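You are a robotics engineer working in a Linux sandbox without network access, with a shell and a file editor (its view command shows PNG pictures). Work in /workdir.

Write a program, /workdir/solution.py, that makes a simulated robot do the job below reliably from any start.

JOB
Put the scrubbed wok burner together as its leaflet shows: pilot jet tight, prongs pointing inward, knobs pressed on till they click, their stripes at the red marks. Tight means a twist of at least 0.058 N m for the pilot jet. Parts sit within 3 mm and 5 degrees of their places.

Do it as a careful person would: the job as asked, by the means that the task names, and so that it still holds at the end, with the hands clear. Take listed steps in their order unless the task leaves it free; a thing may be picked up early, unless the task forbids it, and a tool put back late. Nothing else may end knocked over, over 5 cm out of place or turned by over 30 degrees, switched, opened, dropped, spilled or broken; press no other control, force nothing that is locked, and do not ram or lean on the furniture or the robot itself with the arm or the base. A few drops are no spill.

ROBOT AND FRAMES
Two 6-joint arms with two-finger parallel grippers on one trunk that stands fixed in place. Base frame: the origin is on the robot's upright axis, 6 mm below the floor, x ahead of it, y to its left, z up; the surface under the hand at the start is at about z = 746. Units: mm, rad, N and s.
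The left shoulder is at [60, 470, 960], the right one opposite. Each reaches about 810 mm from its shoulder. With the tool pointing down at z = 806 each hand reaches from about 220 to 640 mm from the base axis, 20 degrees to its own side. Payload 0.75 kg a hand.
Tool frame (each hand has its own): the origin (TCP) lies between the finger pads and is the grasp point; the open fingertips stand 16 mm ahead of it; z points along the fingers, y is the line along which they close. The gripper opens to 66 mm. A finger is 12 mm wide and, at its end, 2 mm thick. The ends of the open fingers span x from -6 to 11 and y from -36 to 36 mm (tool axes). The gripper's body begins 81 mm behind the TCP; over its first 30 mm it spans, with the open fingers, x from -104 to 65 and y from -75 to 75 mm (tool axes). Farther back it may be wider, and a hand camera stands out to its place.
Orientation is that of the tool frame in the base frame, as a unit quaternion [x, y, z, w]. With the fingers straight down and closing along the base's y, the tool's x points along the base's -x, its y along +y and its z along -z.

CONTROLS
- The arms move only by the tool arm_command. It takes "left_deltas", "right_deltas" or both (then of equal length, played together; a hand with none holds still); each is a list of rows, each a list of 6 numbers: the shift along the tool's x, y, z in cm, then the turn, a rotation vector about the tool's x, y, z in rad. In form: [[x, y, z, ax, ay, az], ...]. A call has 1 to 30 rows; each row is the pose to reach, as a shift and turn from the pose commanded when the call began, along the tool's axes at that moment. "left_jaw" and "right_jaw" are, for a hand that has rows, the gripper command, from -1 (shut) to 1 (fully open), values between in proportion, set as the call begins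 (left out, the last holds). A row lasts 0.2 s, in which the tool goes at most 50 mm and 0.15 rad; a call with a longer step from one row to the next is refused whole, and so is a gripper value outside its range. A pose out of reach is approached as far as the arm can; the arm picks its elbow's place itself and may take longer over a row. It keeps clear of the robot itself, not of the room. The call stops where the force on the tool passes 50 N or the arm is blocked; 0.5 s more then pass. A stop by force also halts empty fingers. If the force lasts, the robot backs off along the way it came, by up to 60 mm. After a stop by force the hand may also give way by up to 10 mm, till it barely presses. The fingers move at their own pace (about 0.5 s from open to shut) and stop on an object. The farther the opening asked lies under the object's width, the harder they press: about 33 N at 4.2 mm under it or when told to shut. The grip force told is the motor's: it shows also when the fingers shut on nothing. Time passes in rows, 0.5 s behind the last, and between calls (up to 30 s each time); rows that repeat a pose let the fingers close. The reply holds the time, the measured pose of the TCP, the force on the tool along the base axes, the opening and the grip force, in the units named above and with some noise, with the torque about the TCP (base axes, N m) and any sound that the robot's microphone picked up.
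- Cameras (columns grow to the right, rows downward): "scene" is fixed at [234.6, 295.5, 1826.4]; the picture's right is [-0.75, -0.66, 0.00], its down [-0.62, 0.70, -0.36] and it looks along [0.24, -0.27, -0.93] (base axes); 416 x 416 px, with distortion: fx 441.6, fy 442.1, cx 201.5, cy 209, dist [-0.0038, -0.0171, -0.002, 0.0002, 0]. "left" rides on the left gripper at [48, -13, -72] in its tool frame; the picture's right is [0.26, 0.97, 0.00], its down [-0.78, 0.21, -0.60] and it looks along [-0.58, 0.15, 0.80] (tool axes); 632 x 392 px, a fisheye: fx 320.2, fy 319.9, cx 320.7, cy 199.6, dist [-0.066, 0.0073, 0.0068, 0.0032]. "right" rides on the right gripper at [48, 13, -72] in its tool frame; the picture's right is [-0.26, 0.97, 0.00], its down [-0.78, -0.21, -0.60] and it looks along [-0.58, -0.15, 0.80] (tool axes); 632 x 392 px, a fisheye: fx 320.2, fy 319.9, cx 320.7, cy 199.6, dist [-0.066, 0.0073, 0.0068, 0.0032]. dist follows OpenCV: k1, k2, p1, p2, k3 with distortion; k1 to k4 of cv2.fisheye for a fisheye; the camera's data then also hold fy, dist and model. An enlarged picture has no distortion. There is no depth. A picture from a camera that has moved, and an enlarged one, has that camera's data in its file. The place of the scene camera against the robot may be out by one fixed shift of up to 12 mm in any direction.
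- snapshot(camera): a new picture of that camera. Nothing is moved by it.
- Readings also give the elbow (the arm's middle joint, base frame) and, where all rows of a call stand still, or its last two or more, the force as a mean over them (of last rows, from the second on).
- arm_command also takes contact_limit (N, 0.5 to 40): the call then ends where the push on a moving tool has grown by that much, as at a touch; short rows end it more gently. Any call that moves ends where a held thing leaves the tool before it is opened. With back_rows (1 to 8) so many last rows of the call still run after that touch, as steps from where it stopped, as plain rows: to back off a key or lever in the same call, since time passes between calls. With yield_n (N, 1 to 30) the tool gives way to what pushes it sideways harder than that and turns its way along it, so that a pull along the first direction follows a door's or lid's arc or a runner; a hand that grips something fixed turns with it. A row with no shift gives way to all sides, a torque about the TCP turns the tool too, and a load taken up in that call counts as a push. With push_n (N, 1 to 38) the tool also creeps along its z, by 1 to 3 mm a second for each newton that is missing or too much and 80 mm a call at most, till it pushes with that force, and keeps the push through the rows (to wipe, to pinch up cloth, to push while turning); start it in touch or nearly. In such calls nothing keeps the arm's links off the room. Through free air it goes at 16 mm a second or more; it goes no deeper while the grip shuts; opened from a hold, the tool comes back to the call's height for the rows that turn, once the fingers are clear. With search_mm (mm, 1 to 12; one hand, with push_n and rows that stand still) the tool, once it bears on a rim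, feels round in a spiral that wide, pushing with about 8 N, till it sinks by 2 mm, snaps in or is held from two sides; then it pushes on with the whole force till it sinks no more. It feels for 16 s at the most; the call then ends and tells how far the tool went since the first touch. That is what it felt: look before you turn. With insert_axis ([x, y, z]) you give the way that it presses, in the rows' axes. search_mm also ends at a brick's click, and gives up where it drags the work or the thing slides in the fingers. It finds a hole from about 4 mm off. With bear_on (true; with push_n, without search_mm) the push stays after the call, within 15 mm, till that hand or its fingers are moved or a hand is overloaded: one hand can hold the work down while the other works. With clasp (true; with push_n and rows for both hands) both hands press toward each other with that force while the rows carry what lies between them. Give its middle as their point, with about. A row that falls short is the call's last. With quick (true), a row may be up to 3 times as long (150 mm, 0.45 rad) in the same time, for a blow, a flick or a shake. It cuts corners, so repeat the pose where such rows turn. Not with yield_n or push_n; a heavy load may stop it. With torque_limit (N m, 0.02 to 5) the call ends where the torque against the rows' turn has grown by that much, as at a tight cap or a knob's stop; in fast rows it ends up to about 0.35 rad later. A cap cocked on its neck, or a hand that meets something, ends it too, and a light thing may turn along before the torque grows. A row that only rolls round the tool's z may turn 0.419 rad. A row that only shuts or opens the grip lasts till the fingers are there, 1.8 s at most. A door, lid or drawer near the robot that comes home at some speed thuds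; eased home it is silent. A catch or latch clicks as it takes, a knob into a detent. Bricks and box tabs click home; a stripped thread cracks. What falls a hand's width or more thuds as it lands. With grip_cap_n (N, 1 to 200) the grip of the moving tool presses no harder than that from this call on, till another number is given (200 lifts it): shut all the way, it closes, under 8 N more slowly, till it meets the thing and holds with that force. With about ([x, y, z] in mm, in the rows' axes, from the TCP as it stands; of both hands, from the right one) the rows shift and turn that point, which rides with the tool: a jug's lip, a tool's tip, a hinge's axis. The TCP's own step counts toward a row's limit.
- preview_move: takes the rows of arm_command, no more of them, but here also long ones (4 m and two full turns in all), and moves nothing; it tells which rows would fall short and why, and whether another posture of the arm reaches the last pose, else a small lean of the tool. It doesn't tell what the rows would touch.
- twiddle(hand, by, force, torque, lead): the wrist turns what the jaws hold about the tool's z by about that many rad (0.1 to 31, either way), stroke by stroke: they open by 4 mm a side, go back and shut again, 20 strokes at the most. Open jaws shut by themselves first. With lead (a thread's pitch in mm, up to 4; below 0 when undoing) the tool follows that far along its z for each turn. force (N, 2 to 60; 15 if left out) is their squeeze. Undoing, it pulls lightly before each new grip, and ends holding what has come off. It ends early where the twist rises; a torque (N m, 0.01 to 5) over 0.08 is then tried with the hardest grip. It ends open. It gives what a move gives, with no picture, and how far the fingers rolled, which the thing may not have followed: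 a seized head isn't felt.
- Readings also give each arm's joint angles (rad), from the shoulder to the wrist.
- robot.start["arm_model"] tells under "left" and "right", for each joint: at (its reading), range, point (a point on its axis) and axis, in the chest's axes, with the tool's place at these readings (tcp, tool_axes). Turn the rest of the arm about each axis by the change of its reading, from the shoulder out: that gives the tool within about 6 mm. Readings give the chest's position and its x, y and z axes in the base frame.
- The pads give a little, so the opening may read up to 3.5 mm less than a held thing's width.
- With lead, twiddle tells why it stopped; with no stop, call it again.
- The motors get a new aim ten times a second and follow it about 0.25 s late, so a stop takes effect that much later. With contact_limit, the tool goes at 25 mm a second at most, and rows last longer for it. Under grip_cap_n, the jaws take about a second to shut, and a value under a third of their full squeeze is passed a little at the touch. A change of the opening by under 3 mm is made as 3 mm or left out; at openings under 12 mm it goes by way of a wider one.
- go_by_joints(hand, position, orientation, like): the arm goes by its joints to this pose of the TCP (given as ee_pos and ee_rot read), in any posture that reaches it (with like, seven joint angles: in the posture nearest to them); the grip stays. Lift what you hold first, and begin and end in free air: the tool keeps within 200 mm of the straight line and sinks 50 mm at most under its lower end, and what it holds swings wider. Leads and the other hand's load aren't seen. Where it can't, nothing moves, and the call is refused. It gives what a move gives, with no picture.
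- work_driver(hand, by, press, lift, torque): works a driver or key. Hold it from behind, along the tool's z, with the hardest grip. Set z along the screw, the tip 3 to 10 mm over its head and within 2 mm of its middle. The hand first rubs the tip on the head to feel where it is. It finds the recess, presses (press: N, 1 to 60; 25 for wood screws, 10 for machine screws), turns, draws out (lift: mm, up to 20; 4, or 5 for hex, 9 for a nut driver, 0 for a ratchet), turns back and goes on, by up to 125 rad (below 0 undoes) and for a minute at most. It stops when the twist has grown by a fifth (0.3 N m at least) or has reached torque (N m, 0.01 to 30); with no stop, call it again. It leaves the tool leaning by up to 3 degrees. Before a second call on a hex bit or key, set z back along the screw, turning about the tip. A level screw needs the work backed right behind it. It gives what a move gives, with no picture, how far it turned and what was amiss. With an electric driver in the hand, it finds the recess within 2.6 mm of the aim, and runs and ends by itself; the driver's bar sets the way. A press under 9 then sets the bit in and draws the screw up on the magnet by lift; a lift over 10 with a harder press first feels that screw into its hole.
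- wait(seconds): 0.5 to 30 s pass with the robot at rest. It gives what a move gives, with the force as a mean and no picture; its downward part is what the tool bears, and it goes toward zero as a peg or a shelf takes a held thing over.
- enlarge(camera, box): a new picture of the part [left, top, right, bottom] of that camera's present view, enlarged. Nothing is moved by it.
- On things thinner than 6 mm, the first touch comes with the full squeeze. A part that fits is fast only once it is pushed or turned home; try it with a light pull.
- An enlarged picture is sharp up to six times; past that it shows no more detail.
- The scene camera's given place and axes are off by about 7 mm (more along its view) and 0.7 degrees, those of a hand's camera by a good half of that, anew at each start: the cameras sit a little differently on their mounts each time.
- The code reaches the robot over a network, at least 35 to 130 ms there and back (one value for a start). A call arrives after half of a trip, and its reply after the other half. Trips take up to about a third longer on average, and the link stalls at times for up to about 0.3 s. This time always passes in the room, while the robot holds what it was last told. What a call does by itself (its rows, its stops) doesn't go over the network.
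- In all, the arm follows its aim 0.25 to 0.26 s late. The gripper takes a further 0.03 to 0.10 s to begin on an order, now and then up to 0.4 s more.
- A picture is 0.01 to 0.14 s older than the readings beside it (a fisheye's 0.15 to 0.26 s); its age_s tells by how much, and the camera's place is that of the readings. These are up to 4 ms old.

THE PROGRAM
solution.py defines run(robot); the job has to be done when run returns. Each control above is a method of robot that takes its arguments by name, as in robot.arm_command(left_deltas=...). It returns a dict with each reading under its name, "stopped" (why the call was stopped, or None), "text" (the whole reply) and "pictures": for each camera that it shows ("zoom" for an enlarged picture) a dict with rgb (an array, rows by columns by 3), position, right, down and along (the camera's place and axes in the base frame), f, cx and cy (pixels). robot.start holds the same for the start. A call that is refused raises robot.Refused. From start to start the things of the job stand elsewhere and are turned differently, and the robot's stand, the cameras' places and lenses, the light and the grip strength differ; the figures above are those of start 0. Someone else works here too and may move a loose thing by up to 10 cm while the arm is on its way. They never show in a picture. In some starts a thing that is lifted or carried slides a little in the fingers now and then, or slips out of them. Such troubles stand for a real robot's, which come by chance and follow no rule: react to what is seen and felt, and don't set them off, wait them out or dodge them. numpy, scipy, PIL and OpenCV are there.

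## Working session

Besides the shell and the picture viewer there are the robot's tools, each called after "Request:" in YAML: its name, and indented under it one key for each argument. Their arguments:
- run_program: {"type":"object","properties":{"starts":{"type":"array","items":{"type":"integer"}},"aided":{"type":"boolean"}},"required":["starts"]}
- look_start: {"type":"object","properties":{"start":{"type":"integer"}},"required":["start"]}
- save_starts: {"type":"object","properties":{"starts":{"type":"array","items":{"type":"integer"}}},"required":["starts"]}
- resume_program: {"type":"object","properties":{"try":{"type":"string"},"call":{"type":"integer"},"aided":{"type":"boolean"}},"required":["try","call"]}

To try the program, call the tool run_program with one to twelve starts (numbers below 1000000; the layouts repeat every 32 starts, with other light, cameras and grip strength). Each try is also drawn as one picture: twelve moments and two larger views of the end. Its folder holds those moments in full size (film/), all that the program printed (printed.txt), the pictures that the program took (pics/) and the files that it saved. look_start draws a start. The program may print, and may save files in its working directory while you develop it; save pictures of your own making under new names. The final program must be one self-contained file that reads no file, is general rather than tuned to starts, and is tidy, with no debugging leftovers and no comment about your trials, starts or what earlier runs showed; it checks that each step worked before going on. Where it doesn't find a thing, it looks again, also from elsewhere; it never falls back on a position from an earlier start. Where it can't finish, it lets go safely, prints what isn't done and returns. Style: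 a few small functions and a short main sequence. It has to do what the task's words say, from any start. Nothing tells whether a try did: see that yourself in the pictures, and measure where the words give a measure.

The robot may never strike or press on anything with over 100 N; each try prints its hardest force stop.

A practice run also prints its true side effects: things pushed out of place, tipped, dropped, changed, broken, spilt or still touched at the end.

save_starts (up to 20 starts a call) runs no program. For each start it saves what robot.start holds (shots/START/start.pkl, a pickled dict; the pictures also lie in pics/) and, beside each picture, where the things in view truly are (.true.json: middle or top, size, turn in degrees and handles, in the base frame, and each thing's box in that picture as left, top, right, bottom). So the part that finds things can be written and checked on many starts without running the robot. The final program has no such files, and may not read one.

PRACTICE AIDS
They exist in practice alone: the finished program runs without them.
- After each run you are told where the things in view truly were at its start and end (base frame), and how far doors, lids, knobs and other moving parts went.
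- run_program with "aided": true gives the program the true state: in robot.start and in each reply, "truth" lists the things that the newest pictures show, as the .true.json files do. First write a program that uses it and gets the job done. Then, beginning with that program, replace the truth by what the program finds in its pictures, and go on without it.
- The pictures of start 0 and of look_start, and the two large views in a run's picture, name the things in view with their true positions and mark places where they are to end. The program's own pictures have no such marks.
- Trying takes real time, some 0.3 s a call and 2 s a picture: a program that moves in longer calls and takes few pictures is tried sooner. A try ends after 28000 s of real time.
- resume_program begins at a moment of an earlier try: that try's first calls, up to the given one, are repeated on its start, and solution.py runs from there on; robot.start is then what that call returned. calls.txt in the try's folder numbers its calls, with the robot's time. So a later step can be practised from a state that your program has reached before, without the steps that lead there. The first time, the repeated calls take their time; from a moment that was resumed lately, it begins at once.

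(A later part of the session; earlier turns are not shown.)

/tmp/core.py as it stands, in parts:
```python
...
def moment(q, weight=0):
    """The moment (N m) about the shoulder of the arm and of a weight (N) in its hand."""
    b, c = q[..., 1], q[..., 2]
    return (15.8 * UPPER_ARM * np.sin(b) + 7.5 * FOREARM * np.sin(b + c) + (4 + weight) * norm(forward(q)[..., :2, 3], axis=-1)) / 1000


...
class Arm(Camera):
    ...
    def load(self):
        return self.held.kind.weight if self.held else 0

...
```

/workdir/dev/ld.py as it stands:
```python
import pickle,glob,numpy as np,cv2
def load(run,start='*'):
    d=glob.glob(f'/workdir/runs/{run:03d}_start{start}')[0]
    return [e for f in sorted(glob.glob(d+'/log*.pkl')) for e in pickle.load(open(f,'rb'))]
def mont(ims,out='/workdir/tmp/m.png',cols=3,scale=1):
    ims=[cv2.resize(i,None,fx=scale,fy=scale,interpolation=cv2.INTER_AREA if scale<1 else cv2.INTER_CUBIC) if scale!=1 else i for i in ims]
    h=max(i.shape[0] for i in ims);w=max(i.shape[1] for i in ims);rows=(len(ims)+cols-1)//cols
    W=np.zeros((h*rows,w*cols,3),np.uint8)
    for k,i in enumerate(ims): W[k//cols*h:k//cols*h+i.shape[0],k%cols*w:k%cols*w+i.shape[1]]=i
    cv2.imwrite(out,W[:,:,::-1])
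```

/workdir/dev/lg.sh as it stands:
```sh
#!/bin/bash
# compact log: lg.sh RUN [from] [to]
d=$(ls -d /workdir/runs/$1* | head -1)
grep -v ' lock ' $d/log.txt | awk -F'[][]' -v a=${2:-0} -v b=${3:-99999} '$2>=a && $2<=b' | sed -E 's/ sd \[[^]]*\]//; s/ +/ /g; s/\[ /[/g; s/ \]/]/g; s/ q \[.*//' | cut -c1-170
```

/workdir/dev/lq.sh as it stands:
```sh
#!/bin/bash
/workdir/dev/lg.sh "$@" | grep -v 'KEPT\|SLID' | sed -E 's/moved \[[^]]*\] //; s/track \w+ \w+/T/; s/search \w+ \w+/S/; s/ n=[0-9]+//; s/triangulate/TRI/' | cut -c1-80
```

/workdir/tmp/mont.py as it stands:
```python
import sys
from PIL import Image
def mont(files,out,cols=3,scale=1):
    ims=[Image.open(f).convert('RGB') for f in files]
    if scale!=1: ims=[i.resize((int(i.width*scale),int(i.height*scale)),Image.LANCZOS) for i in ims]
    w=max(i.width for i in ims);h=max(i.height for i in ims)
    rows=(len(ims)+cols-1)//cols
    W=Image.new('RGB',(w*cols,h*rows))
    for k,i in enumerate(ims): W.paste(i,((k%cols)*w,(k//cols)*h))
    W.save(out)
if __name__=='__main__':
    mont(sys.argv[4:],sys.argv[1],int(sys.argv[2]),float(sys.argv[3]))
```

Request:
run_program:
  starts: [9,10,7,23,30,39,61,43,45,48,24,66]
  aided: true

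```text
start 9: the program ran to its end; ended at 1832 s after 1122 calls; force stops 0; side effects: none; picture: runs/051_start9/film.png
truly, at the start (base frame, mm): inner burner middle [540.0, -154.0, 781.0], turned 16.0 degrees; flame crown middle [610.0, -137.0, 772.0], turned -164.0 degrees; burner ring middle [674.0, -284.0, 777.0], turned -97.0 degrees; flame ring middle [540.0, -268.0, 769.0], turned -97.0 degrees; wind guard middle [661.0, 243.0, 784.0], turned 169.0 degrees; wok prong middle [534.0, 362.0, 802.0], turned -97.0 degrees; wok prong middle [528.0, 311.0, 802.0], turned -97.0 degrees; wok prong middle [521.0, 259.0, 802.0], turned -97.0 degrees; wok prong middle [515.0, 208.0, 802.0], turned -97.0 degrees; pilot jet middle [393.0, -157.0, 756.0], turned -139.0 degrees; gas knob middle [397.0, -228.0, 771.0], turned 43.0 degrees; gas knob middle [379.0, -302.0, 764.0], turned -69.0 degrees; wok burner body middle [602.0, 17.0, 792.0], turned -97.0 degrees; burner board middle [610.0, 16.0, 762.0], turned -97.0 degrees
truly, at the end (base frame, mm): inner burner middle [593.0, 17.0, 826.0], turned -44.0 degrees; flame crown middle [593.0, 17.0, 849.0], turned 68.0 degrees; burner ring middle [593.0, 18.0, 822.0], turned -131.0 degrees; flame ring middle [593.0, 18.0, 840.0], turned 4.0 degrees; wind guard middle [594.0, 18.0, 829.0], turned 108.0 degrees; wok prong middle [528.0, -35.0, 847.0], turned -52.0 degrees; wok prong middle [658.0, 71.0, 847.0], turned 129.0 degrees; wok prong middle [540.0, 83.0, 847.0], turned -141.0 degrees; wok prong middle [646.0, -47.0, 847.0], turned 39.0 degrees; pilot jet middle [529.0, 25.0, 829.0], turned 31.0 degrees; gas knob middle [457.0, -18.0, 825.0], turned -94.0 degrees; gas knob middle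 [467.0, 82.0, 825.0], turned -97.0 degrees
real 3257 s

start 10: the program ran to its end; ended at 1806 s after 1126 calls; force stops 0; side effects: none; picture: runs/051_start10/film.png
truly, at the start (base frame, mm): inner burner middle [480.0, -112.0, 764.0], turned -89.0 degrees; flame crown middle [540.0, -132.0, 756.0], turned 176.0 degrees; burner ring middle [690.0, -277.0, 760.0], turned 110.0 degrees; flame ring middle [501.0, -245.0, 752.0], turned 76.0 degrees; wind guard middle [653.0, 321.0, 767.0], turned -95.0 degrees; wok prong middle [472.0, 423.0, 785.0], turned -95.0 degrees; wok prong middle [467.0, 371.0, 785.0], turned -95.0 degrees; wok prong middle [463.0, 319.0, 785.0], turned -95.0 degrees; wok prong middle [458.0, 268.0, 785.0], turned -95.0 degrees; pilot jet middle [402.0, -109.0, 752.0], turned 165.0 degrees; gas knob middle [313.0, -151.0, 747.0], turned -75.0 degrees; gas knob middle [411.0, -187.0, 759.0], turned 91.0 degrees; wok burner body middle [552.0, 79.0, 776.0], turned -95.0 degrees; burner board middle [559.0, 79.0, 745.0], turned -95.0 degrees
truly, at the end (base frame, mm): inner burner middle [578.0, 73.0, 809.0], turned -134.0 degrees; flame crown middle [579.0, 73.0, 833.0], turned -50.0 degrees; burner ring middle [578.0, 75.0, 806.0], turned -95.0 degrees; flame ring middle [578.0, 75.0, 823.0], turned -149.0 degrees; wind guard middle [579.0, 74.0, 812.0], turned 167.0 degrees; wok prong middle [526.0, 140.0, 830.0], turned -142.0 degrees; wok prong middle [630.0, 8.0, 830.0], turned 38.0 degrees; wok prong middle [513.0, 22.0, 830.0], turned -52.0 degrees; wok prong middle [644.0, 126.0, 830.0], turned 128.0 degrees; pilot jet middle [515.0, 81.0, 812.0], turned 180.0 degrees; gas knob middle [442.0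, 39.0, 808.0], turned -97.0 degrees; gas knob middle [454.0, 139.0, 808.0], turned -96.0 degrees; staff t-shirt middle [556.0, 614.0, 776.0], its own corners (two of the hem, then the upper outer ends) [[461.0, 613.0, 737.0], [568.0, 632.0, 734.0], [464.0, 492.0, 744.0], [492.0, 679.0, 733.0]], the middle of its top edge [663.0, 571.0, 737.0], 12% lying open
real 3234 s

start 7: the program ran to its end; ended at 1575 s after 994 calls; force stops 0; side effects: none; picture: runs/051_start7/film.png
truly, at the start (base frame, mm): inner burner middle [505.0, -157.0, 772.0], turned -102.0 degrees; flame crown middle [605.0, -143.0, 763.0], turned 130.0 degrees; burner ring middle [742.0, -242.0, 768.0], turned -165.0 degrees; flame ring middle [559.0, -254.0, 760.0], turned -85.0 degrees; wind guard middle [617.0, 294.0, 775.0], turned -85.0 degrees; wok prong middle [420.0, 361.0, 793.0], turned -85.0 degrees; wok prong middle [425.0, 309.0, 793.0], turned -85.0 degrees; wok prong middle [430.0, 258.0, 793.0], turned -85.0 degrees; wok prong middle [435.0, 206.0, 793.0], turned -85.0 degrees; pilot jet middle [389.0, -139.0, 747.0], turned -165.0 degrees; gas knob middle [429.0, -212.0, 767.0], turned -2.0 degrees; gas knob middle [403.0, -293.0, 755.0], turned -38.0 degrees; wok burner body middle [560.0, 38.0, 783.0], turned -85.0 degrees; burner board middle [568.0, 38.0, 753.0], turned -85.0 degrees
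truly, at the end (base frame, mm): inner burner middle [553.0, 61.0, 817.0], turned 20.0 degrees; flame crown middle [553.0, 60.0, 840.0], turned 42.0 degrees; burner ring middle [553.0, 63.0, 813.0], turned -38.0 degrees; flame ring middle [554.0, 63.0, 831.0], turned -134.0 degrees; wind guard middle [553.0, 61.0, 820.0], turned 169.0 degrees; wok prong middle [501.0, -4.0, 838.0], turned -39.0 degrees; wok prong middle [488.0, 114.0, 838.0], turned -128.0 degrees; wok prong middle [619.0, 10.0, 838.0], turned 51.0 degrees; wok prong middle [605.0, 127.0, 838.0], turned 141.0 degrees; pilot jet middle [489.0, 55.0, 820.0], turned 105.0 degrees; gas knob middle [417.0, 97.0, 816.0], turned -84.0 degrees; gas knob middle [428.0, -2.0, 816.0], turned -84.0 degrees; folded staff t-shirt middle [279.0, 806.0, 769.0], turned -84.0 degrees; staff t-shirt middle [468.0, 564.0, 783.0], its own corners (two of the hem, then the upper outer ends) [[375.0, 547.0, 744.0], [477.0, 584.0, 741.0], [400.0, 428.0, 751.0], [394.0, 617.0, 741.0]], the middle of its top edge [582.0, 542.0, 745.0], 12% lying open; folded staff t-shirt middle [274.0, 799.0, 750.0], turned -86.0 degrees
real 2864 s

start 23: the program ran to its end; ended at 1495 s after 923 calls; force stops 0; side effects: none; picture: runs/051_start23/film.png
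truly, at the start (base frame, mm): inner burner middle [501.0, -156.0, 776.0], turned -1.0 degrees; flame crown middle [669.0, -165.0, 768.0], turned -21.0 degrees; burner ring middle [697.0, -339.0, 770.0], turned 17.0 degrees; flame ring middle [508.0, -327.0, 764.0], turned -167.0 degrees; wind guard middle [628.0, 280.0, 779.0], turned -91.0 degrees; wok prong middle [440.0, 369.0, 797.0], turned -91.0 degrees; wok prong middle [439.0, 317.0, 797.0], turned -91.0 degrees; wok prong middle [438.0, 265.0, 797.0], turned -91.0 degrees; wok prong middle [437.0, 213.0, 797.0], turned -91.0 degrees; pilot jet middle [361.0, -14.0, 752.0], turned 93.0 degrees; gas knob middle [331.0, -175.0, 759.0], turned -151.0 degrees; gas knob middle [410.0, -281.0, 771.0], turned -91.0 degrees; wok burner body middle [543.0, 32.0, 788.0], turned -91.0 degrees; burner board middle [551.0, 32.0, 757.0], turned -91.0 degrees
truly, at the end (base frame, mm): inner burner middle [561.0, 32.0, 821.0], turned -60.0 degrees; flame crown middle [561.0, 32.0, 845.0], turned -19.0 degrees; burner ring middle [561.0, 31.0, 818.0], turned 54.0 degrees; flame ring middle [560.0, 30.0, 835.0], turned -35.0 degrees; wind guard middle [562.0, 30.0, 824.0], turned -177.0 degrees; wok prong middle [502.0, 92.0, 842.0], turned -136.0 degrees; wok prong middle [501.0, -27.0, 842.0], turned -47.0 degrees; wok prong middle [619.0, -28.0, 842.0], turned 44.0 degrees; wok prong middle [621.0, 89.0, 842.0], turned 134.0 degrees; pilot jet middle [497.0, 33.0, 824.0], turned -149.0 degrees; gas knob middle [429.0, -16.0, 820.0], turned -90.0 degrees; gas knob middle [431.0, 84.0, 820.0], turned -91.0 degrees; staff t-shirt middle [510.0, 565.0, 788.0], its own corners (two of the hem, then the upper outer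 ends) [[415.0, 558.0, 749.0], [521.0, 584.0, 746.0], [427.0, 437.0, 756.0], [441.0, 626.0, 745.0]], the middle of its top edge [620.0, 530.0, 749.0], 12% lying open
real 2841 s

start 30: the program ran to its end; ended at 2009 s after 1238 calls; force stops 0; side effects: none; picture: runs/051_start30/film.png
truly, at the start (base frame, mm): inner burner middle [557.0, -152.0, 775.0], turned -53.0 degrees; flame crown middle [637.0, -148.0, 766.0], turned 14.0 degrees; burner ring middle [741.0, -281.0, 771.0], turned 111.0 degrees; flame ring middle [603.0, -251.0, 763.0], turned -87.0 degrees; wind guard middle [654.0, 337.0, 778.0], turned -88.0 degrees; wok prong middle [483.0, 368.0, 796.0], turned -87.0 degrees; wok prong middle [486.0, 316.0, 796.0], turned -87.0 degrees; wok prong middle [489.0, 265.0, 796.0], turned -87.0 degrees; wok prong middle [493.0, 213.0, 796.0], turned -87.0 degrees; pilot jet middle [436.0, -74.0, 750.0], turned 31.0 degrees; gas knob middle [454.0, -263.0, 764.0], turned -137.0 degrees; gas knob middle [511.0, -350.0, 764.0], turned -12.0 degrees; wok burner body middle [613.0, 41.0, 786.0], turned -87.0 degrees; burner board middle [621.0, 41.0, 756.0], turned -87.0 degrees
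truly, at the end (base frame, mm): inner burner middle [604.0, 24.0, 820.0], turned -131.0 degrees; flame crown middle [605.0, 23.0, 843.0], turned -27.0 degrees; burner ring middle [605.0, 26.0, 816.0], turned 119.0 degrees; flame ring middle [604.0, 25.0, 834.0], turned -2.0 degrees; wind guard middle [606.0, 25.0, 823.0], turned -60.0 degrees; wok prong middle [546.0, -36.0, 841.0], turned -44.0 degrees; wok prong middle [664.0, 84.0, 841.0], turned 136.0 degrees; wok prong middle [544.0, 83.0, 841.0], turned -135.0 degrees; wok prong middle [664.0, -33.0, 841.0], turned 46.0 degrees; pilot jet middle [540.0, 24.0, 823.0], turned -101.0 degrees; gas knob middle [474.0, -26.0, 819.0], turned -89.0 degrees; gas knob middle [473.0, 74.0, 819.0], turned -90.0 degrees; staff t-shirt middle [538.0, 570.0, 786.0], its own corners (two of the hem, then the upper outer ends) [[444.0, 555.0, 747.0], [547.0, 589.0, 744.0], [465.0, 436.0, 754.0], [465.0, 625.0, 744.0]], the middle of its top edge [650.0, 544.0, 747.0], 12% lying open
real 3489 s

start 39: the program did not end by itself; ended at 843 s after 521 calls; force stops 0; side effects: none; picture: runs/051_start39/film.png
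truly, at the start (base frame, mm): inner burner middle [505.0, -157.0, 772.0], turned -102.0 degrees; flame crown middle [605.0, -143.0, 763.0], turned 130.0 degrees; burner ring middle [742.0, -242.0, 768.0], turned -165.0 degrees; flame ring middle [559.0, -254.0, 760.0], turned -85.0 degrees; wind guard middle [617.0, 294.0, 775.0], turned -85.0 degrees; wok prong middle [420.0, 361.0, 793.0], turned -85.0 degrees; wok prong middle [425.0, 309.0, 793.0], turned -85.0 degrees; wok prong middle [430.0, 258.0, 793.0], turned -85.0 degrees; wok prong middle [435.0, 206.0, 793.0], turned -85.0 degrees; pilot jet middle [385.0, -130.0, 747.0], turned 172.0 degrees; gas knob middle [429.0, -212.0, 767.0], turned -2.0 degrees; gas knob middle [403.0, -293.0, 755.0], turned -38.0 degrees; wok burner body middle [560.0, 38.0, 783.0], turned -85.0 degrees; burner board middle [568.0, 38.0, 753.0], turned -85.0 degrees
truly, at the end (base frame, mm): inner burner middle [561.0, 54.0, 817.0], turned -2.0 degrees; flame crown middle [562.0, 54.0, 840.0], turned -88.0 degrees; burner ring middle [209.0, 219.0, 756.0], turned -60.0 degrees; flame ring middle [559.0, -253.0, 760.0], turned -85.0 degrees; wind guard middle [616.0, 294.0, 775.0], turned -85.0 degrees; wok prong middle [420.0, 362.0, 793.0], turned -85.0 degrees; wok prong middle [425.0, 310.0, 793.0], turned -85.0 degrees; wok prong middle [429.0, 258.0, 793.0], turned -85.0 degrees; wok prong middle [434.0, 206.0, 793.0], turned -85.0 degrees; pilot jet middle [497.0, 47.0, 820.0], turned 33.0 degrees; gas knob middle [429.0, -212.0, 767.0], turned -2.0 degrees; gas knob middle [403.0, -293.0, 755.0], turned -38.0 degrees; wok burner body middle [543.0, 53.0, 783.0], turned -84.0 degrees; burner board middle [567.0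, 39.0, 753.0], turned -85.0 degrees

start 61: the program ran to its end; ended at 1073 s after 705 calls; force stops 0; side effects: none; picture: runs/051_start61/film.png
truly, at the start (base frame, mm): inner burner middle [533.0, -39.0, 763.0], turned -84.0 degrees; flame crown middle [608.0, -66.0, 755.0], turned -143.0 degrees; burner ring middle [746.0, -208.0, 758.0], turned 174.0 degrees; flame ring middle [588.0, -197.0, 751.0], turned -155.0 degrees; wind guard middle [561.0, 424.0, 766.0], turned -173.0 degrees; wok prong middle [407.0, 450.0, 784.0], turned -84.0 degrees; wok prong middle [412.0, 399.0, 784.0], turned -84.0 degrees; wok prong middle [418.0, 347.0, 784.0], turned -84.0 degrees; wok prong middle [424.0, 295.0, 784.0], turned -84.0 degrees; pilot jet middle [342.0, 11.0, 739.0], turned -42.0 degrees; gas knob middle [394.0, -112.0, 746.0], turned 98.0 degrees; gas knob middle [371.0, -174.0, 746.0], turned -17.0 degrees; wok burner body middle [552.0, 129.0, 775.0], turned -84.0 degrees; burner board middle [560.0, 130.0, 744.0], turned -84.0 degrees
truly, at the end (base frame, mm): inner burner middle [570.0, 130.0, 808.0], turned 40.0 degrees; flame crown middle [570.0, 130.0, 832.0], turned -39.0 degrees; burner ring middle [570.0, 132.0, 805.0], turned 145.0 degrees; flame ring middle [569.0, 132.0, 822.0], turned -172.0 degrees; wind guard middle [597.0, 438.0, 766.0], turned -167.0 degrees; wok prong middle [407.0, 450.0, 784.0], turned -84.0 degrees; wok prong middle [412.0, 399.0, 784.0], turned -84.0 degrees; wok prong middle [418.0, 347.0, 784.0], turned -84.0 degrees; wok prong middle [424.0, 295.0, 784.0], turned -84.0 degrees; pilot jet middle [506.0, 124.0, 811.0], turned -153.0 degrees; gas knob middle [394.0, -112.0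, 746.0], turned 98.0 degrees; gas knob middle [371.0, -174.0, 746.0], turned -17.0 degrees; staff t-shirt middle [451.0, 654.0, 775.0], its own corners (two of the hem, then the upper outer ends) [[358.0, 635.0, 736.0], [460.0, 674.0, 733.0], [385.0, 516.0, 743.0], [376.0, 706.0, 732.0]], the middle of its top edge [565.0, 633.0, 736.0], 12% lying open
Stopped because the left arm was stopped. Not in place: wok prong, wok prong, wok prong, wok prong, wind guard, gas knob, gas knob
real 2139 s

start 43: the program ran to its end; ended at 1532 s after 950 calls; force stops 0; side effects: none; picture: runs/051_start43/film.png
truly, at the start (base frame, mm): inner burner middle [495.0, -215.0, 775.0], turned -94.0 degrees; flame crown middle [631.0, -255.0, 766.0], turned -71.0 degrees; burner ring middle [666.0, -399.0, 771.0], turned -23.0 degrees; flame ring middle [510.0, -428.0, 761.0], turned -13.0 degrees; wind guard middle [591.0, 196.0, 778.0], turned 169.0 degrees; wok prong middle [459.0, 289.0, 796.0], turned -94.0 degrees; wok prong middle [455.0, 237.0, 796.0], turned -94.0 degrees; wok prong middle [451.0, 185.0, 796.0], turned -94.0 degrees; wok prong middle [448.0, 133.0, 796.0], turned -94.0 degrees; pilot jet middle [379.0, -174.0, 762.0], turned -170.0 degrees; gas knob middle [375.0, -223.0, 770.0], turned -29.0 degrees; gas knob middle [442.0, -311.0, 770.0], turned -94.0 degrees; wok burner body middle [544.0, -54.0, 786.0], turned -94.0 degrees; burner board middle [552.0, -54.0, 756.0], turned -94.0 degrees
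truly, at the end (base frame, mm): inner burner middle [528.0, -51.0, 820.0], turned -48.0 degrees; flame crown middle [528.0, -50.0, 843.0], turned -121.0 degrees; burner ring middle [527.0, -53.0, 816.0], turned 42.0 degrees; flame ring middle [526.0, -52.0, 834.0], turned 151.0 degrees; wind guard middle [528.0, -53.0, 823.0], turned -170.0 degrees; wok prong middle [470.0, 9.0, 841.0], turned -136.0 degrees; wok prong middle [467.0, -110.0, 841.0], turned -46.0 degrees; wok prong middle [589.0, 6.0, 841.0], turned 134.0 degrees; wok prong middle [586.0, -112.0, 841.0], turned 44.0 degrees; pilot jet middle [463.0, -50.0, 823.0], turned -157.0 degrees; gas knob middle [395.0, -98.0, 819.0], turned -91.0 degrees; gas knob middle [398.0, 1.0, 819.0], turned -93.0 degrees; folded staff t-shirt middle [391.0, 750.0, 772.0], turned -93.0 degrees; folded staff t-shirt middle [386.0, 745.0, 752.0], turned -96.0 degrees; staff t-shirt middle [539.0, 481.0, 786.0], its own corners (two of the hem, then the upper outer ends) [[445.0, 479.0, 747.0], [551.0, 499.0, 744.0], [450.0, 358.0, 754.0], [474.0, 545.0, 744.0]], the middle of its top edge [648.0, 440.0, 747.0], 12% lying open
real 3011 s

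start 45: the program ran to its end; ended at 1716 s after 1063 calls; force stops 0; side effects: none; picture: runs/051_start45/film.png
truly, at the start (base frame, mm): inner burner middle [563.0, -151.0, 776.0], turned 80.0 degrees; flame crown middle [685.0, -154.0, 768.0], turned 46.0 degrees; burner ring middle [743.0, -306.0, 773.0], turned 99.0 degrees; flame ring middle [581.0, -264.0, 764.0], turned -87.0 degrees; wind guard middle [632.0, 301.0, 779.0], turned 106.0 degrees; wok prong middle [467.0, 356.0, 797.0], turned -87.0 degrees; wok prong middle [470.0, 304.0, 797.0], turned -87.0 degrees; wok prong middle [472.0, 252.0, 797.0], turned -87.0 degrees; wok prong middle [475.0, 200.0, 797.0], turned -87.0 degrees; pilot jet middle [394.0, -176.0, 751.0], turned 8.0 degrees; gas knob middle [478.0, -214.0, 771.0], turned -87.0 degrees; gas knob middle [403.0, -322.0, 758.0], turned 174.0 degrees; wok burner body middle [594.0, 27.0, 788.0], turned -87.0 degrees; burner board middle [601.0, 27.0, 757.0], turned -87.0 degrees
truly, at the end (base frame, mm): inner burner middle [593.0, 11.0, 821.0], turned 25.0 degrees; flame crown middle [593.0, 11.0, 845.0], turned 94.0 degrees; burner ring middle [593.0, 13.0, 818.0], turned 145.0 degrees; flame ring middle [593.0, 14.0, 835.0], turned -153.0 degrees; wind guard middle [593.0, 12.0, 824.0], turned 18.0 degrees; wok prong middle [536.0, -48.0, 842.0], turned -43.0 degrees; wok prong middle [651.0, 72.0, 842.0], turned 137.0 degrees; wok prong middle [532.0, 69.0, 842.0], turned -134.0 degrees; wok prong middle [653.0, -45.0, 842.0], turned 47.0 degrees; pilot jet middle [529.0, 11.0, 824.0], turned 140.0 degrees; gas knob middle [461.0, 59.0, 820.0], turned -89.0 degrees; gas knob middle [464.0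, -41.0, 820.0], turned -88.0 degrees; staff t-shirt middle [523.0, 557.0, 788.0], its own corners (two of the hem, then the upper outer ends) [[430.0, 543.0, 749.0], [533.0, 576.0, 746.0], [450.0, 423.0, 756.0], [451.0, 613.0, 745.0]], the middle of its top edge [636.0, 530.0, 749.0], 12% lying open
real 3187 s

start 48: the program ran to its end; ended at 1509 s after 978 calls; force stops 0; side effects: none; picture: runs/051_start48/film.png
truly, at the start (base frame, mm): inner burner middle [494.0, -168.0, 773.0], turned -164.0 degrees; flame crown middle [587.0, -161.0, 764.0], turned 97.0 degrees; burner ring middle [705.0, -319.0, 769.0], turned 147.0 degrees; flame ring middle [533.0, -275.0, 761.0], turned -90.0 degrees; wind guard middle [596.0, 267.0, 776.0], turned -180.0 degrees; wok prong middle [456.0, 351.0, 794.0], turned -90.0 degrees; wok prong middle [456.0, 299.0, 794.0], turned -90.0 degrees; wok prong middle [455.0, 247.0, 794.0], turned -90.0 degrees; wok prong middle [455.0, 195.0, 794.0], turned -90.0 degrees; pilot jet middle [367.0, -190.0, 748.0], turned 24.0 degrees; gas knob middle [338.0, -288.0, 756.0], turned 165.0 degrees; gas knob middle [416.0, -335.0, 768.0], turned 93.0 degrees; wok burner body middle [563.0, 15.0, 784.0], turned -90.0 degrees; burner board middle [571.0, 15.0, 754.0], turned -90.0 degrees
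truly, at the end (base frame, mm): inner burner middle [581.0, 14.0, 818.0], turned -98.0 degrees; flame crown middle [581.0, 14.0, 841.0], turned 115.0 degrees; burner ring middle [581.0, 16.0, 814.0], turned 98.0 degrees; flame ring middle [582.0, 16.0, 832.0], turned -167.0 degrees; wind guard middle [581.0, 16.0, 821.0], turned 116.0 degrees; wok prong middle [521.0, -43.0, 839.0], turned -46.0 degrees; wok prong middle [522.0, 75.0, 839.0], turned -135.0 degrees; wok prong middle [639.0, -44.0, 839.0], turned 45.0 degrees; wok prong middle [641.0, 74.0, 839.0], turned 134.0 degrees; pilot jet middle [517.0, 16.0, 821.0], turned -177.0 degrees; gas knob middle [450.0, 67.0, 817.0], turned -92.0 degrees; gas knob middle [449.0, -33.0, 817.0], turned -90.0 degrees; staff t-shirt middle [524.0, 548.0, 785.0], its own corners (two of the hem, then the upper outer ends) [[430.0, 540.0, 745.0], [535.0, 567.0, 743.0], [442.0, 419.0, 753.0], [455.0, 608.0, 742.0]], the middle of its top edge [635.0, 515.0, 746.0], 12% lying open
real 2845 s

start 24: the program ran to its end; ended at 1517 s after 997 calls; force stops 0; side effects: none; picture: runs/051_start24/film.png
truly, at the start (base frame, mm): inner burner middle [495.0, -64.0, 763.0], turned -87.0 degrees; flame crown middle [624.0, -58.0, 755.0], turned 56.0 degrees; burner ring middle [689.0, -193.0, 760.0], turned -176.0 degrees; flame ring middle [519.0, -236.0, 751.0], turned 97.0 degrees; wind guard middle [568.0, 360.0, 766.0], turned 168.0 degrees; wok prong middle [394.0, 431.0, 784.0], turned -87.0 degrees; wok prong middle [397.0, 379.0, 784.0], turned -87.0 degrees; wok prong middle [400.0, 327.0, 784.0], turned -87.0 degrees; wok prong middle [403.0, 275.0, 784.0], turned -87.0 degrees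; pilot jet middle [342.0, -96.0, 739.0], turned 24.0 degrees; gas knob middle [336.0, -164.0, 746.0], turned -155.0 degrees; gas knob middle [355.0, -285.0, 746.0], turned -145.0 degrees; wok burner body middle [523.0, 103.0, 775.0], turned -87.0 degrees; burner board middle [531.0, 103.0, 744.0], turned -87.0 degrees
truly, at the end (base frame, mm): inner burner middle [542.0, 103.0, 808.0], turned 178.0 degrees; flame crown middle [542.0, 103.0, 832.0], turned -123.0 degrees; burner ring middle [540.0, 104.0, 805.0], turned 6.0 degrees; flame ring middle [540.0, 105.0, 822.0], turned 104.0 degrees; wind guard middle [541.0, 103.0, 811.0], turned -169.0 degrees; wok prong middle [478.0, 159.0, 829.0], turned -131.0 degrees; wok prong middle [485.0, 41.0, 829.0], turned -42.0 degrees; wok prong middle [603.0, 48.0, 829.0], turned 48.0 degrees; wok prong middle [597.0, 166.0, 829.0], turned 138.0 degrees; pilot jet middle [477.0, 100.0, 811.0], turned -159.0 degrees; gas knob middle [407.0, 146.0, 807.0], turned -87.0 degrees; gas knob middle [413.0, 46.0, 807.0], turned -85.0 degrees; staff t-shirt middle [448.0, 632.0, 775.0], its own corners (two of the hem, then the upper outer ends) [[355.0, 617.0, 736.0], [458.0, 651.0, 733.0], [376.0, 498.0, 743.0], [376.0, 687.0, 732.0]], the middle of its top edge [561.0, 606.0, 736.0], 12% lying open; folded staff t-shirt middle [267.0, 880.0, 761.0], turned -85.0 degrees; folded staff t-shirt middle [261.0, 873.0, 741.0], turned -88.0 degrees
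real 2797 s

start 66: the program ran to its end; ended at 2393 s after 1487 calls; force stops 0; side effects: none; picture: runs/051_start66/film.png
truly, at the start (base frame, mm): inner burner middle [483.0, -188.0, 778.0], turned 49.0 degrees; flame crown middle [682.0, -189.0, 769.0], turned 8.0 degrees; burner ring middle [657.0, -375.0, 774.0], turned 164.0 degrees; flame ring middle [514.0, -317.0, 766.0], turned 84.0 degrees; wind guard middle [648.0, 225.0, 781.0], turned -94.0 degrees; wok prong middle [464.0, 322.0, 799.0], turned -94.0 degrees; wok prong middle [461.0, 270.0, 799.0], turned -94.0 degrees; wok prong middle [458.0, 218.0, 799.0], turned -94.0 degrees; wok prong middle [455.0, 166.0, 799.0], turned -94.0 degrees; pilot jet middle [419.0, -140.0, 765.0], turned 95.0 degrees; gas knob middle [321.0, -194.0, 761.0], turned 111.0 degrees; gas knob middle [360.0, -384.0, 768.0], turned -34.0 degrees; wok burner body middle [553.0, -19.0, 789.0], turned -94.0 degrees; burner board middle [560.0, -20.0, 759.0], turned -94.0 degrees
truly, at the end (base frame, mm): inner burner middle [575.0, -22.0, 823.0], turned -21.0 degrees; flame crown middle [575.0, -22.0, 846.0], turned 26.0 degrees; burner ring middle [574.0, -22.0, 819.0], turned -123.0 degrees; flame ring middle [573.0, -22.0, 837.0], turned -70.0 degrees; wind guard middle [574.0, -20.0, 826.0], turned -73.0 degrees; wok prong middle [511.0, -76.0, 844.0], turned -49.0 degrees; wok prong middle [519.0, 42.0, 844.0], turned -140.0 degrees; wok prong middle [637.0, 34.0, 844.0], turned 131.0 degrees; wok prong middle [629.0, -85.0, 844.0], turned 41.0 degrees; pilot jet middle [510.0, -17.0, 826.0], turned -155.0 degrees; gas knob middle [447.0, 38.0, 822.0], turned -94.0 degrees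; gas knob middle [440.0, -62.0, 822.0], turned -95.0 degrees; staff t-shirt middle [543.0, 515.0, 789.0], its own corners (two of the hem, then the upper outer ends) [[449.0, 512.0, 750.0], [555.0, 533.0, 747.0], [455.0, 391.0, 758.0], [478.0, 579.0, 747.0]], the middle of its top edge [652.0, 475.0, 751.0], 12% lying open
real 4113 s
```

```bash
cd /workdir; cat runs/051_start39/printed.txt; tail -4 runs/051_start39/calls.txt; ls -la --time-style=full-iso runs/051_start39/log.txt runs/051_start39/calls.txt runs/051_start39/k0*| cut -c30-; dev/lq.sh 051_start39 440 900 | grep -v "jaws 75\|seated False" | tail -42; echo ----; dev/lq.sh 051_start61 540 900 | grep -v "jaws 75\|seated False" | awk '/STEP wind/{f=1} f' | head -70
```

```text
518 839.6 s arm_command
519 840.4 s arm_command
520 841.6 s arm_command
521 842.7 s arm_command
0 1970-01-01 00:00:00.000000000 +0000 runs/051_start39/calls.txt
1 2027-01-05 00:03:07.825790375 +0000 runs/051_start39/k0056.pkl
8 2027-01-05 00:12:08.037939687 +0000 runs/051_start39/k0253.pkl
3 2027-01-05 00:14:39.382730505 +0000 runs/051_start39/k0339.pkl
5 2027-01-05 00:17:11.077574506 +0000 runs/051_start39/k0412.pkl
3 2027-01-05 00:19:43.958160294 +0000 runs/051_start39/k0470.pkl
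7 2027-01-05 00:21:28.483621497 +0000 runs/051_start39/k0513.pkl
5 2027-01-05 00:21:40.394229756 +0000 runs/051_start39/log.txt
[440] T 0.83 at [96.9 -340.5 -42.6] t0.7 truth[-2.2 -0.1 -2.9] t0
[440] pick burner ring right slant 25 up w 22 op 65.9 cost 3.5 stand [-260. 0. -
[443] T 0.95 at [96.1 -341.3 -42.8] t0.3 truth[-1.5 0.7 -2.7] t0
[450] lower False F -0.6/2.0 [0.3 -1.1 -1.5] [-0.4 -0.2 -0.3]
[456] lower False F 0.8/1.6 [0.3 -0.5 -1.2] [-0.1 0.1 -0.1]
[458] jaws 0 22.4 32.6
[458] carry burner ring right slant 24 up w 22 op 22.4 cost 3.5 stand [-260. 0. 
[466] T 0.89 at [26.6 -403.1 -10.] t5.9 truth[-0.6 1.4 -2.4] t6
[469] !! stopped in row 3 (right hand): the held thing left the tool; the comman
[470] MISHAP the right arm was stopped
[472] jaws 60.9 60.8 0.0
[474] jaws 6.0 6.1 0.1
[480] T 0.17 at [-258.1 11. -17.5] t6.1 truth[-4.2 -5.9 -39.9] t0
[480] S 0.66 [-260.5 7.3 -56.4] t0 truth[-0.7 -0.8 -1.1] t0
[480] rethink True
[480] pick burner ring left slant 20 up w 22 op 65.9 cost 0.1 last [-0. 0. 0.] t
[483] T 0.64 at [-260.7 7.6 -56.7] t0.3 truth[-0.4 -1. -0.8] t0
[489] lower False F 1.7/1.0 [0. -0.2 0.4] [-0.2 -0.4 0.5]
[491] jaws 0 22.1 33.0
[491] carry burner ring left slant 20 up w 22 op 22.1 cost 0.1 last [-0. 0. 0.] 
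[508] T 0.21 at [-328.5 195.4 -47.4] t12.7 truth[0.9 0.1 -0.7] t10
[511] T 0.13 at [-329.6 197.1 -46.5] t8.0 truth[0.2 -0.7 -0.8] t11
[511] TRI [-328.8 201.2 -37.8] t2.7 truth[-0.1 -3.1 -9.7] t11
[512] T 0.21 at [-334.6 199.6 -35.1] t6.4 truth[4.9 0.9 -12.3] t11
[513] T 0.14 at [-331.1 203.9 -44.] t18.7 truth[0.5 -10.4 -2.6] t11
[513] TRI [-328.8 201.2 -37.8] t2.7 truth[-0.1 -3.1 -9.7] t11
[513] MISHAP the burner ring has slipped
[515] lower True F -1.5/-5.9 [-0.1 1.2 29.1] [-0.1 -0. -0.3]
[517] jaws 26.5 26.2 0.0
----
[575] STEP wind guard
[578] T 0.78 at [23.1 292. -44.7] t0.6 truth[-0.6 0.3 -0.3] t0
[578] pick wind guard left slant 10 up w 4 op 65.9 cost -0.2 last [0. 0. 0.] tim
[581] T 0.72 at [22.4 292.7 -45.2] t0.7 truth[0.2 -0.1 0.2] t0
[590] lower False F 1.0/0.6 [0.8 -0.2 0.] [-0.1 -0. 0.2]
[592] jaws 0 2.9 32.2
[592] carry wind guard left slant 10 up w 4 op 2.9 cost -0.2 last [0. 0. 0.] tim
[595] T 0.69 at [26.9 300.3 -33.4] t12.1 truth[7.3 -1.5 1.9] t10
[596] !! stopped in row 9 (left hand): the arm was blocked; the commanded pose i
[597] MISHAP the left arm was stopped
[602] lower True F 11.1/-3.4 [1.8 0.9 18.8] [-0.5 -0.3 0.]
[605] jaws 12.9 13.0 0.0
[612] T 0.75 at [34. 294.7 -46.2] t0.6 truth[-1.1 0.6 1.2] t0
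[612] S 0.73 [33.8 295. -45.3] t1 truth[-0.9 0.4 0.3] t0
[612] rethink False
[612] pick wind guard left slant 10 up w 4 op 65.9 cost -0.2 last [0. 0. 0.] tim
[615] T 0.74 at [33. 295.5 -45.9] t0.7 truth[-0.1 0. 0.9] t0
[622] lower False F 0.4/0.5 [-0.7 -0.5 -0.5] [-0. 0.3 0.]
[624] jaws 0 2.2 33.4
[624] carry wind guard left slant 10 up w 4 op 2.2 cost -0.2 last [0. 0. 0.] tim
[627] T 0.75 at [37.7 302. -33.2] t9.2 truth[0.4 -0.5 1.5] t9
[628] !! stopped in row 9 (left hand): the arm was blocked; the commanded pose i
[629] MISHAP the left arm was stopped
[632] lower True F -1.6/-4.4 [1.1 0.6 26.7] [-0. -0.1 -0.5]
[635] jaws 12.2 12.2 0.2
[642] T 0.77 at [41.6 298.5 -46.7] t0.6 truth[-1.2 1.1 1.7] t0
[642] S 0.76 [41.1 298.9 -45.3] t1 truth[-0.8 0.7 0.3] t0
[642] rethink False
[642] pick wind guard left slant 10 up w 4 op 65.9 cost -0.2 last [0. 0. 0.] tim
[645] T 0.73 at [40.5 299.1 -46.] t0.6 truth[-0.1 0.6 1.] t0
[652] lower False F 0.3/0.3 [-0.9 0.3 -1.3] [0.1 0.3 -0.1]
[654] jaws 0 2.2 32.6
[654] carry wind guard left slant 10 up w 4 op 2.2 cost -0.2 last [0. 0. 0.] tim
[657] T 0.74 at [45.7 305.9 -32.1] t9.9 truth[-0.2 0.1 1.4] t10
[658] !! stopped in row 10 (left hand): the arm was blocked; the commanded pose 
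[659] MISHAP the left arm was stopped
[663] lower True F -0.4/-4.4 [-0.4 0.6 20.] [-0.7 0.2 0.2]
[666] jaws 12.2 12.2 0.1
[673] T 0.76 at [49.1 300.4 -46.5] t0.6 truth[-0.5 1.3 1.5] t0
[673] S 0.75 [48.7 300.8 -45.3] t1 truth[-0.1 1. 0.3] t0
[673] rethink False
[673] pick wind guard left slant 10 up w 4 op 65.9 cost -0.2 last [0. 0. 0.] tim
[676] T 0.72 at [48.2 301.4 -45.9] t0.7 truth[0.5 0.5 0.9] t0
[683] lower False F 1.4/1.1 [-0.4 -1. 0.1] [-0.3 -0. 0.2]
[685] jaws 0 2.5 33.2
[685] carry wind guard left slant 10 up w 4 op 2.5 cost -0.2 last [0. 0. 0.] tim
[688] T 0.71 at [53. 306.8 -33.3] t10.7 truth[4.6 -0. 1.7] t10
[689] !! stopped in row 10 (left hand): the arm was blocked; the commanded pose 
[690] MISHAP the left arm was stopped
[694] lower True F -1.4/-4.1 [1.2 0.7 22.] [-0.2 -0.2 0.]
[697] jaws 12.5 12.6 0.0
```

```bash
cd /workdir/dev && cat > r10.py <<'E'
from util import *
S=pickle.load(open('/workdir/runs/%s/sends.pkl'%sys.argv[1],'rb'))
for s in S:
    if any(int(a)<=s['n']<=int(b) for a,b in zip(sys.argv[2::2],sys.argv[3::2])):
        print(s['n'],s['by'][-3:-1],'q',s['q'][:5],'lag',np.round((s['aim']-s['q'])[:3]*1000),'M %.2f'%moment(s['q'],s['load']),np.round(s['pose'][:3,3]),np.round(s['F']))
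E
python r10.py 051_start61 592 599 624 629; grep -h "blocked" ../runs/051_start61/log.txt | head -1; grep -n "carry wind" ../runs/043_start61/log.txt; python ../tmp/mont.py ../tmp/m.png 3 0.65 ../runs/051_start61/o0595.jpg ../runs/051_start39/o0508.jpg ../runs/051_start39/o0511.jpg
```

```text
592 ['grasp', 'g'] q [0.03 1.1  0.86 0.07 1.34] lag [-3. -8.  0.] M 8.46 [ 47. 368.   1.] [2. 0. 4.]
593 ['lift', 'heave'] q [0.03 1.08 0.86 0.08 1.34] lag [ -1. -60.  -3.] M 10.01 [ 51. 369.  13.] [ 5.  0. -8.]
594 ['lift', 'heave'] q [0.03 1.06 0.85 0.08 1.37] lag [  1. -61. -10.] M 10.00 [ 52. 369.  27.] [ 1.  0. -8.]
597 ['carry', 'travel'] q [0.03 1.05 0.84 0.08 1.37] lag [  0. -29. -14.] M 10.01 [ 54. 371.  30.] [ 3. -0. -5.]
598 ['tare', 'nudge'] q [0.03 1.06 0.84 0.08 1.37] lag [ -0. -16.  -6.] M 10.01 [ 53. 371.  29.] [ 0.  0. -3.]
599 ['lower', 'nudge'] q [0.04 1.07 0.85 0.08 1.34] lag [ -1. -14.  -7.] M 10.03 [ 55. 371.  19.] [ 2. -0. -4.]
624 ['grasp', 'g'] q [0.05 1.11 0.85 0.05 1.35] lag [ -3. -14.  -1.] M 8.47 [ 46. 373.  -1.] [-1. -0.  1.]
625 ['lift', 'heave'] q [0.05 1.08 0.85 0.06 1.35] lag [  2. -57.  -6.] M 10.01 [ 50. 372.  12.] [ 6.  1. -7.]
626 ['lift', 'heave'] q [0.05 1.07 0.83 0.06 1.39] lag [  2. -65.  -7.] M 10.01 [ 51. 374.  25.] [ 3. -0. -9.]
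629 ['carry', 'travel'] q [0.05 1.06 0.84 0.06 1.38] lag [ -0. -27. -14.] M 10.02 [ 53. 375.  27.] [ 3.  1. -7.]
[596] !! stopped in row 9 (left hand): the arm was blocked; the commanded pose is now the measured one ['stopped in row 9 (left hand): the arm was blocked; the commanded pose is now the measured one']
286:[605] carry wind guard left slant 10 up w 4 op 2.5 cost -0.2 last [0. 0. 0.] time 879.6 real 1105
```

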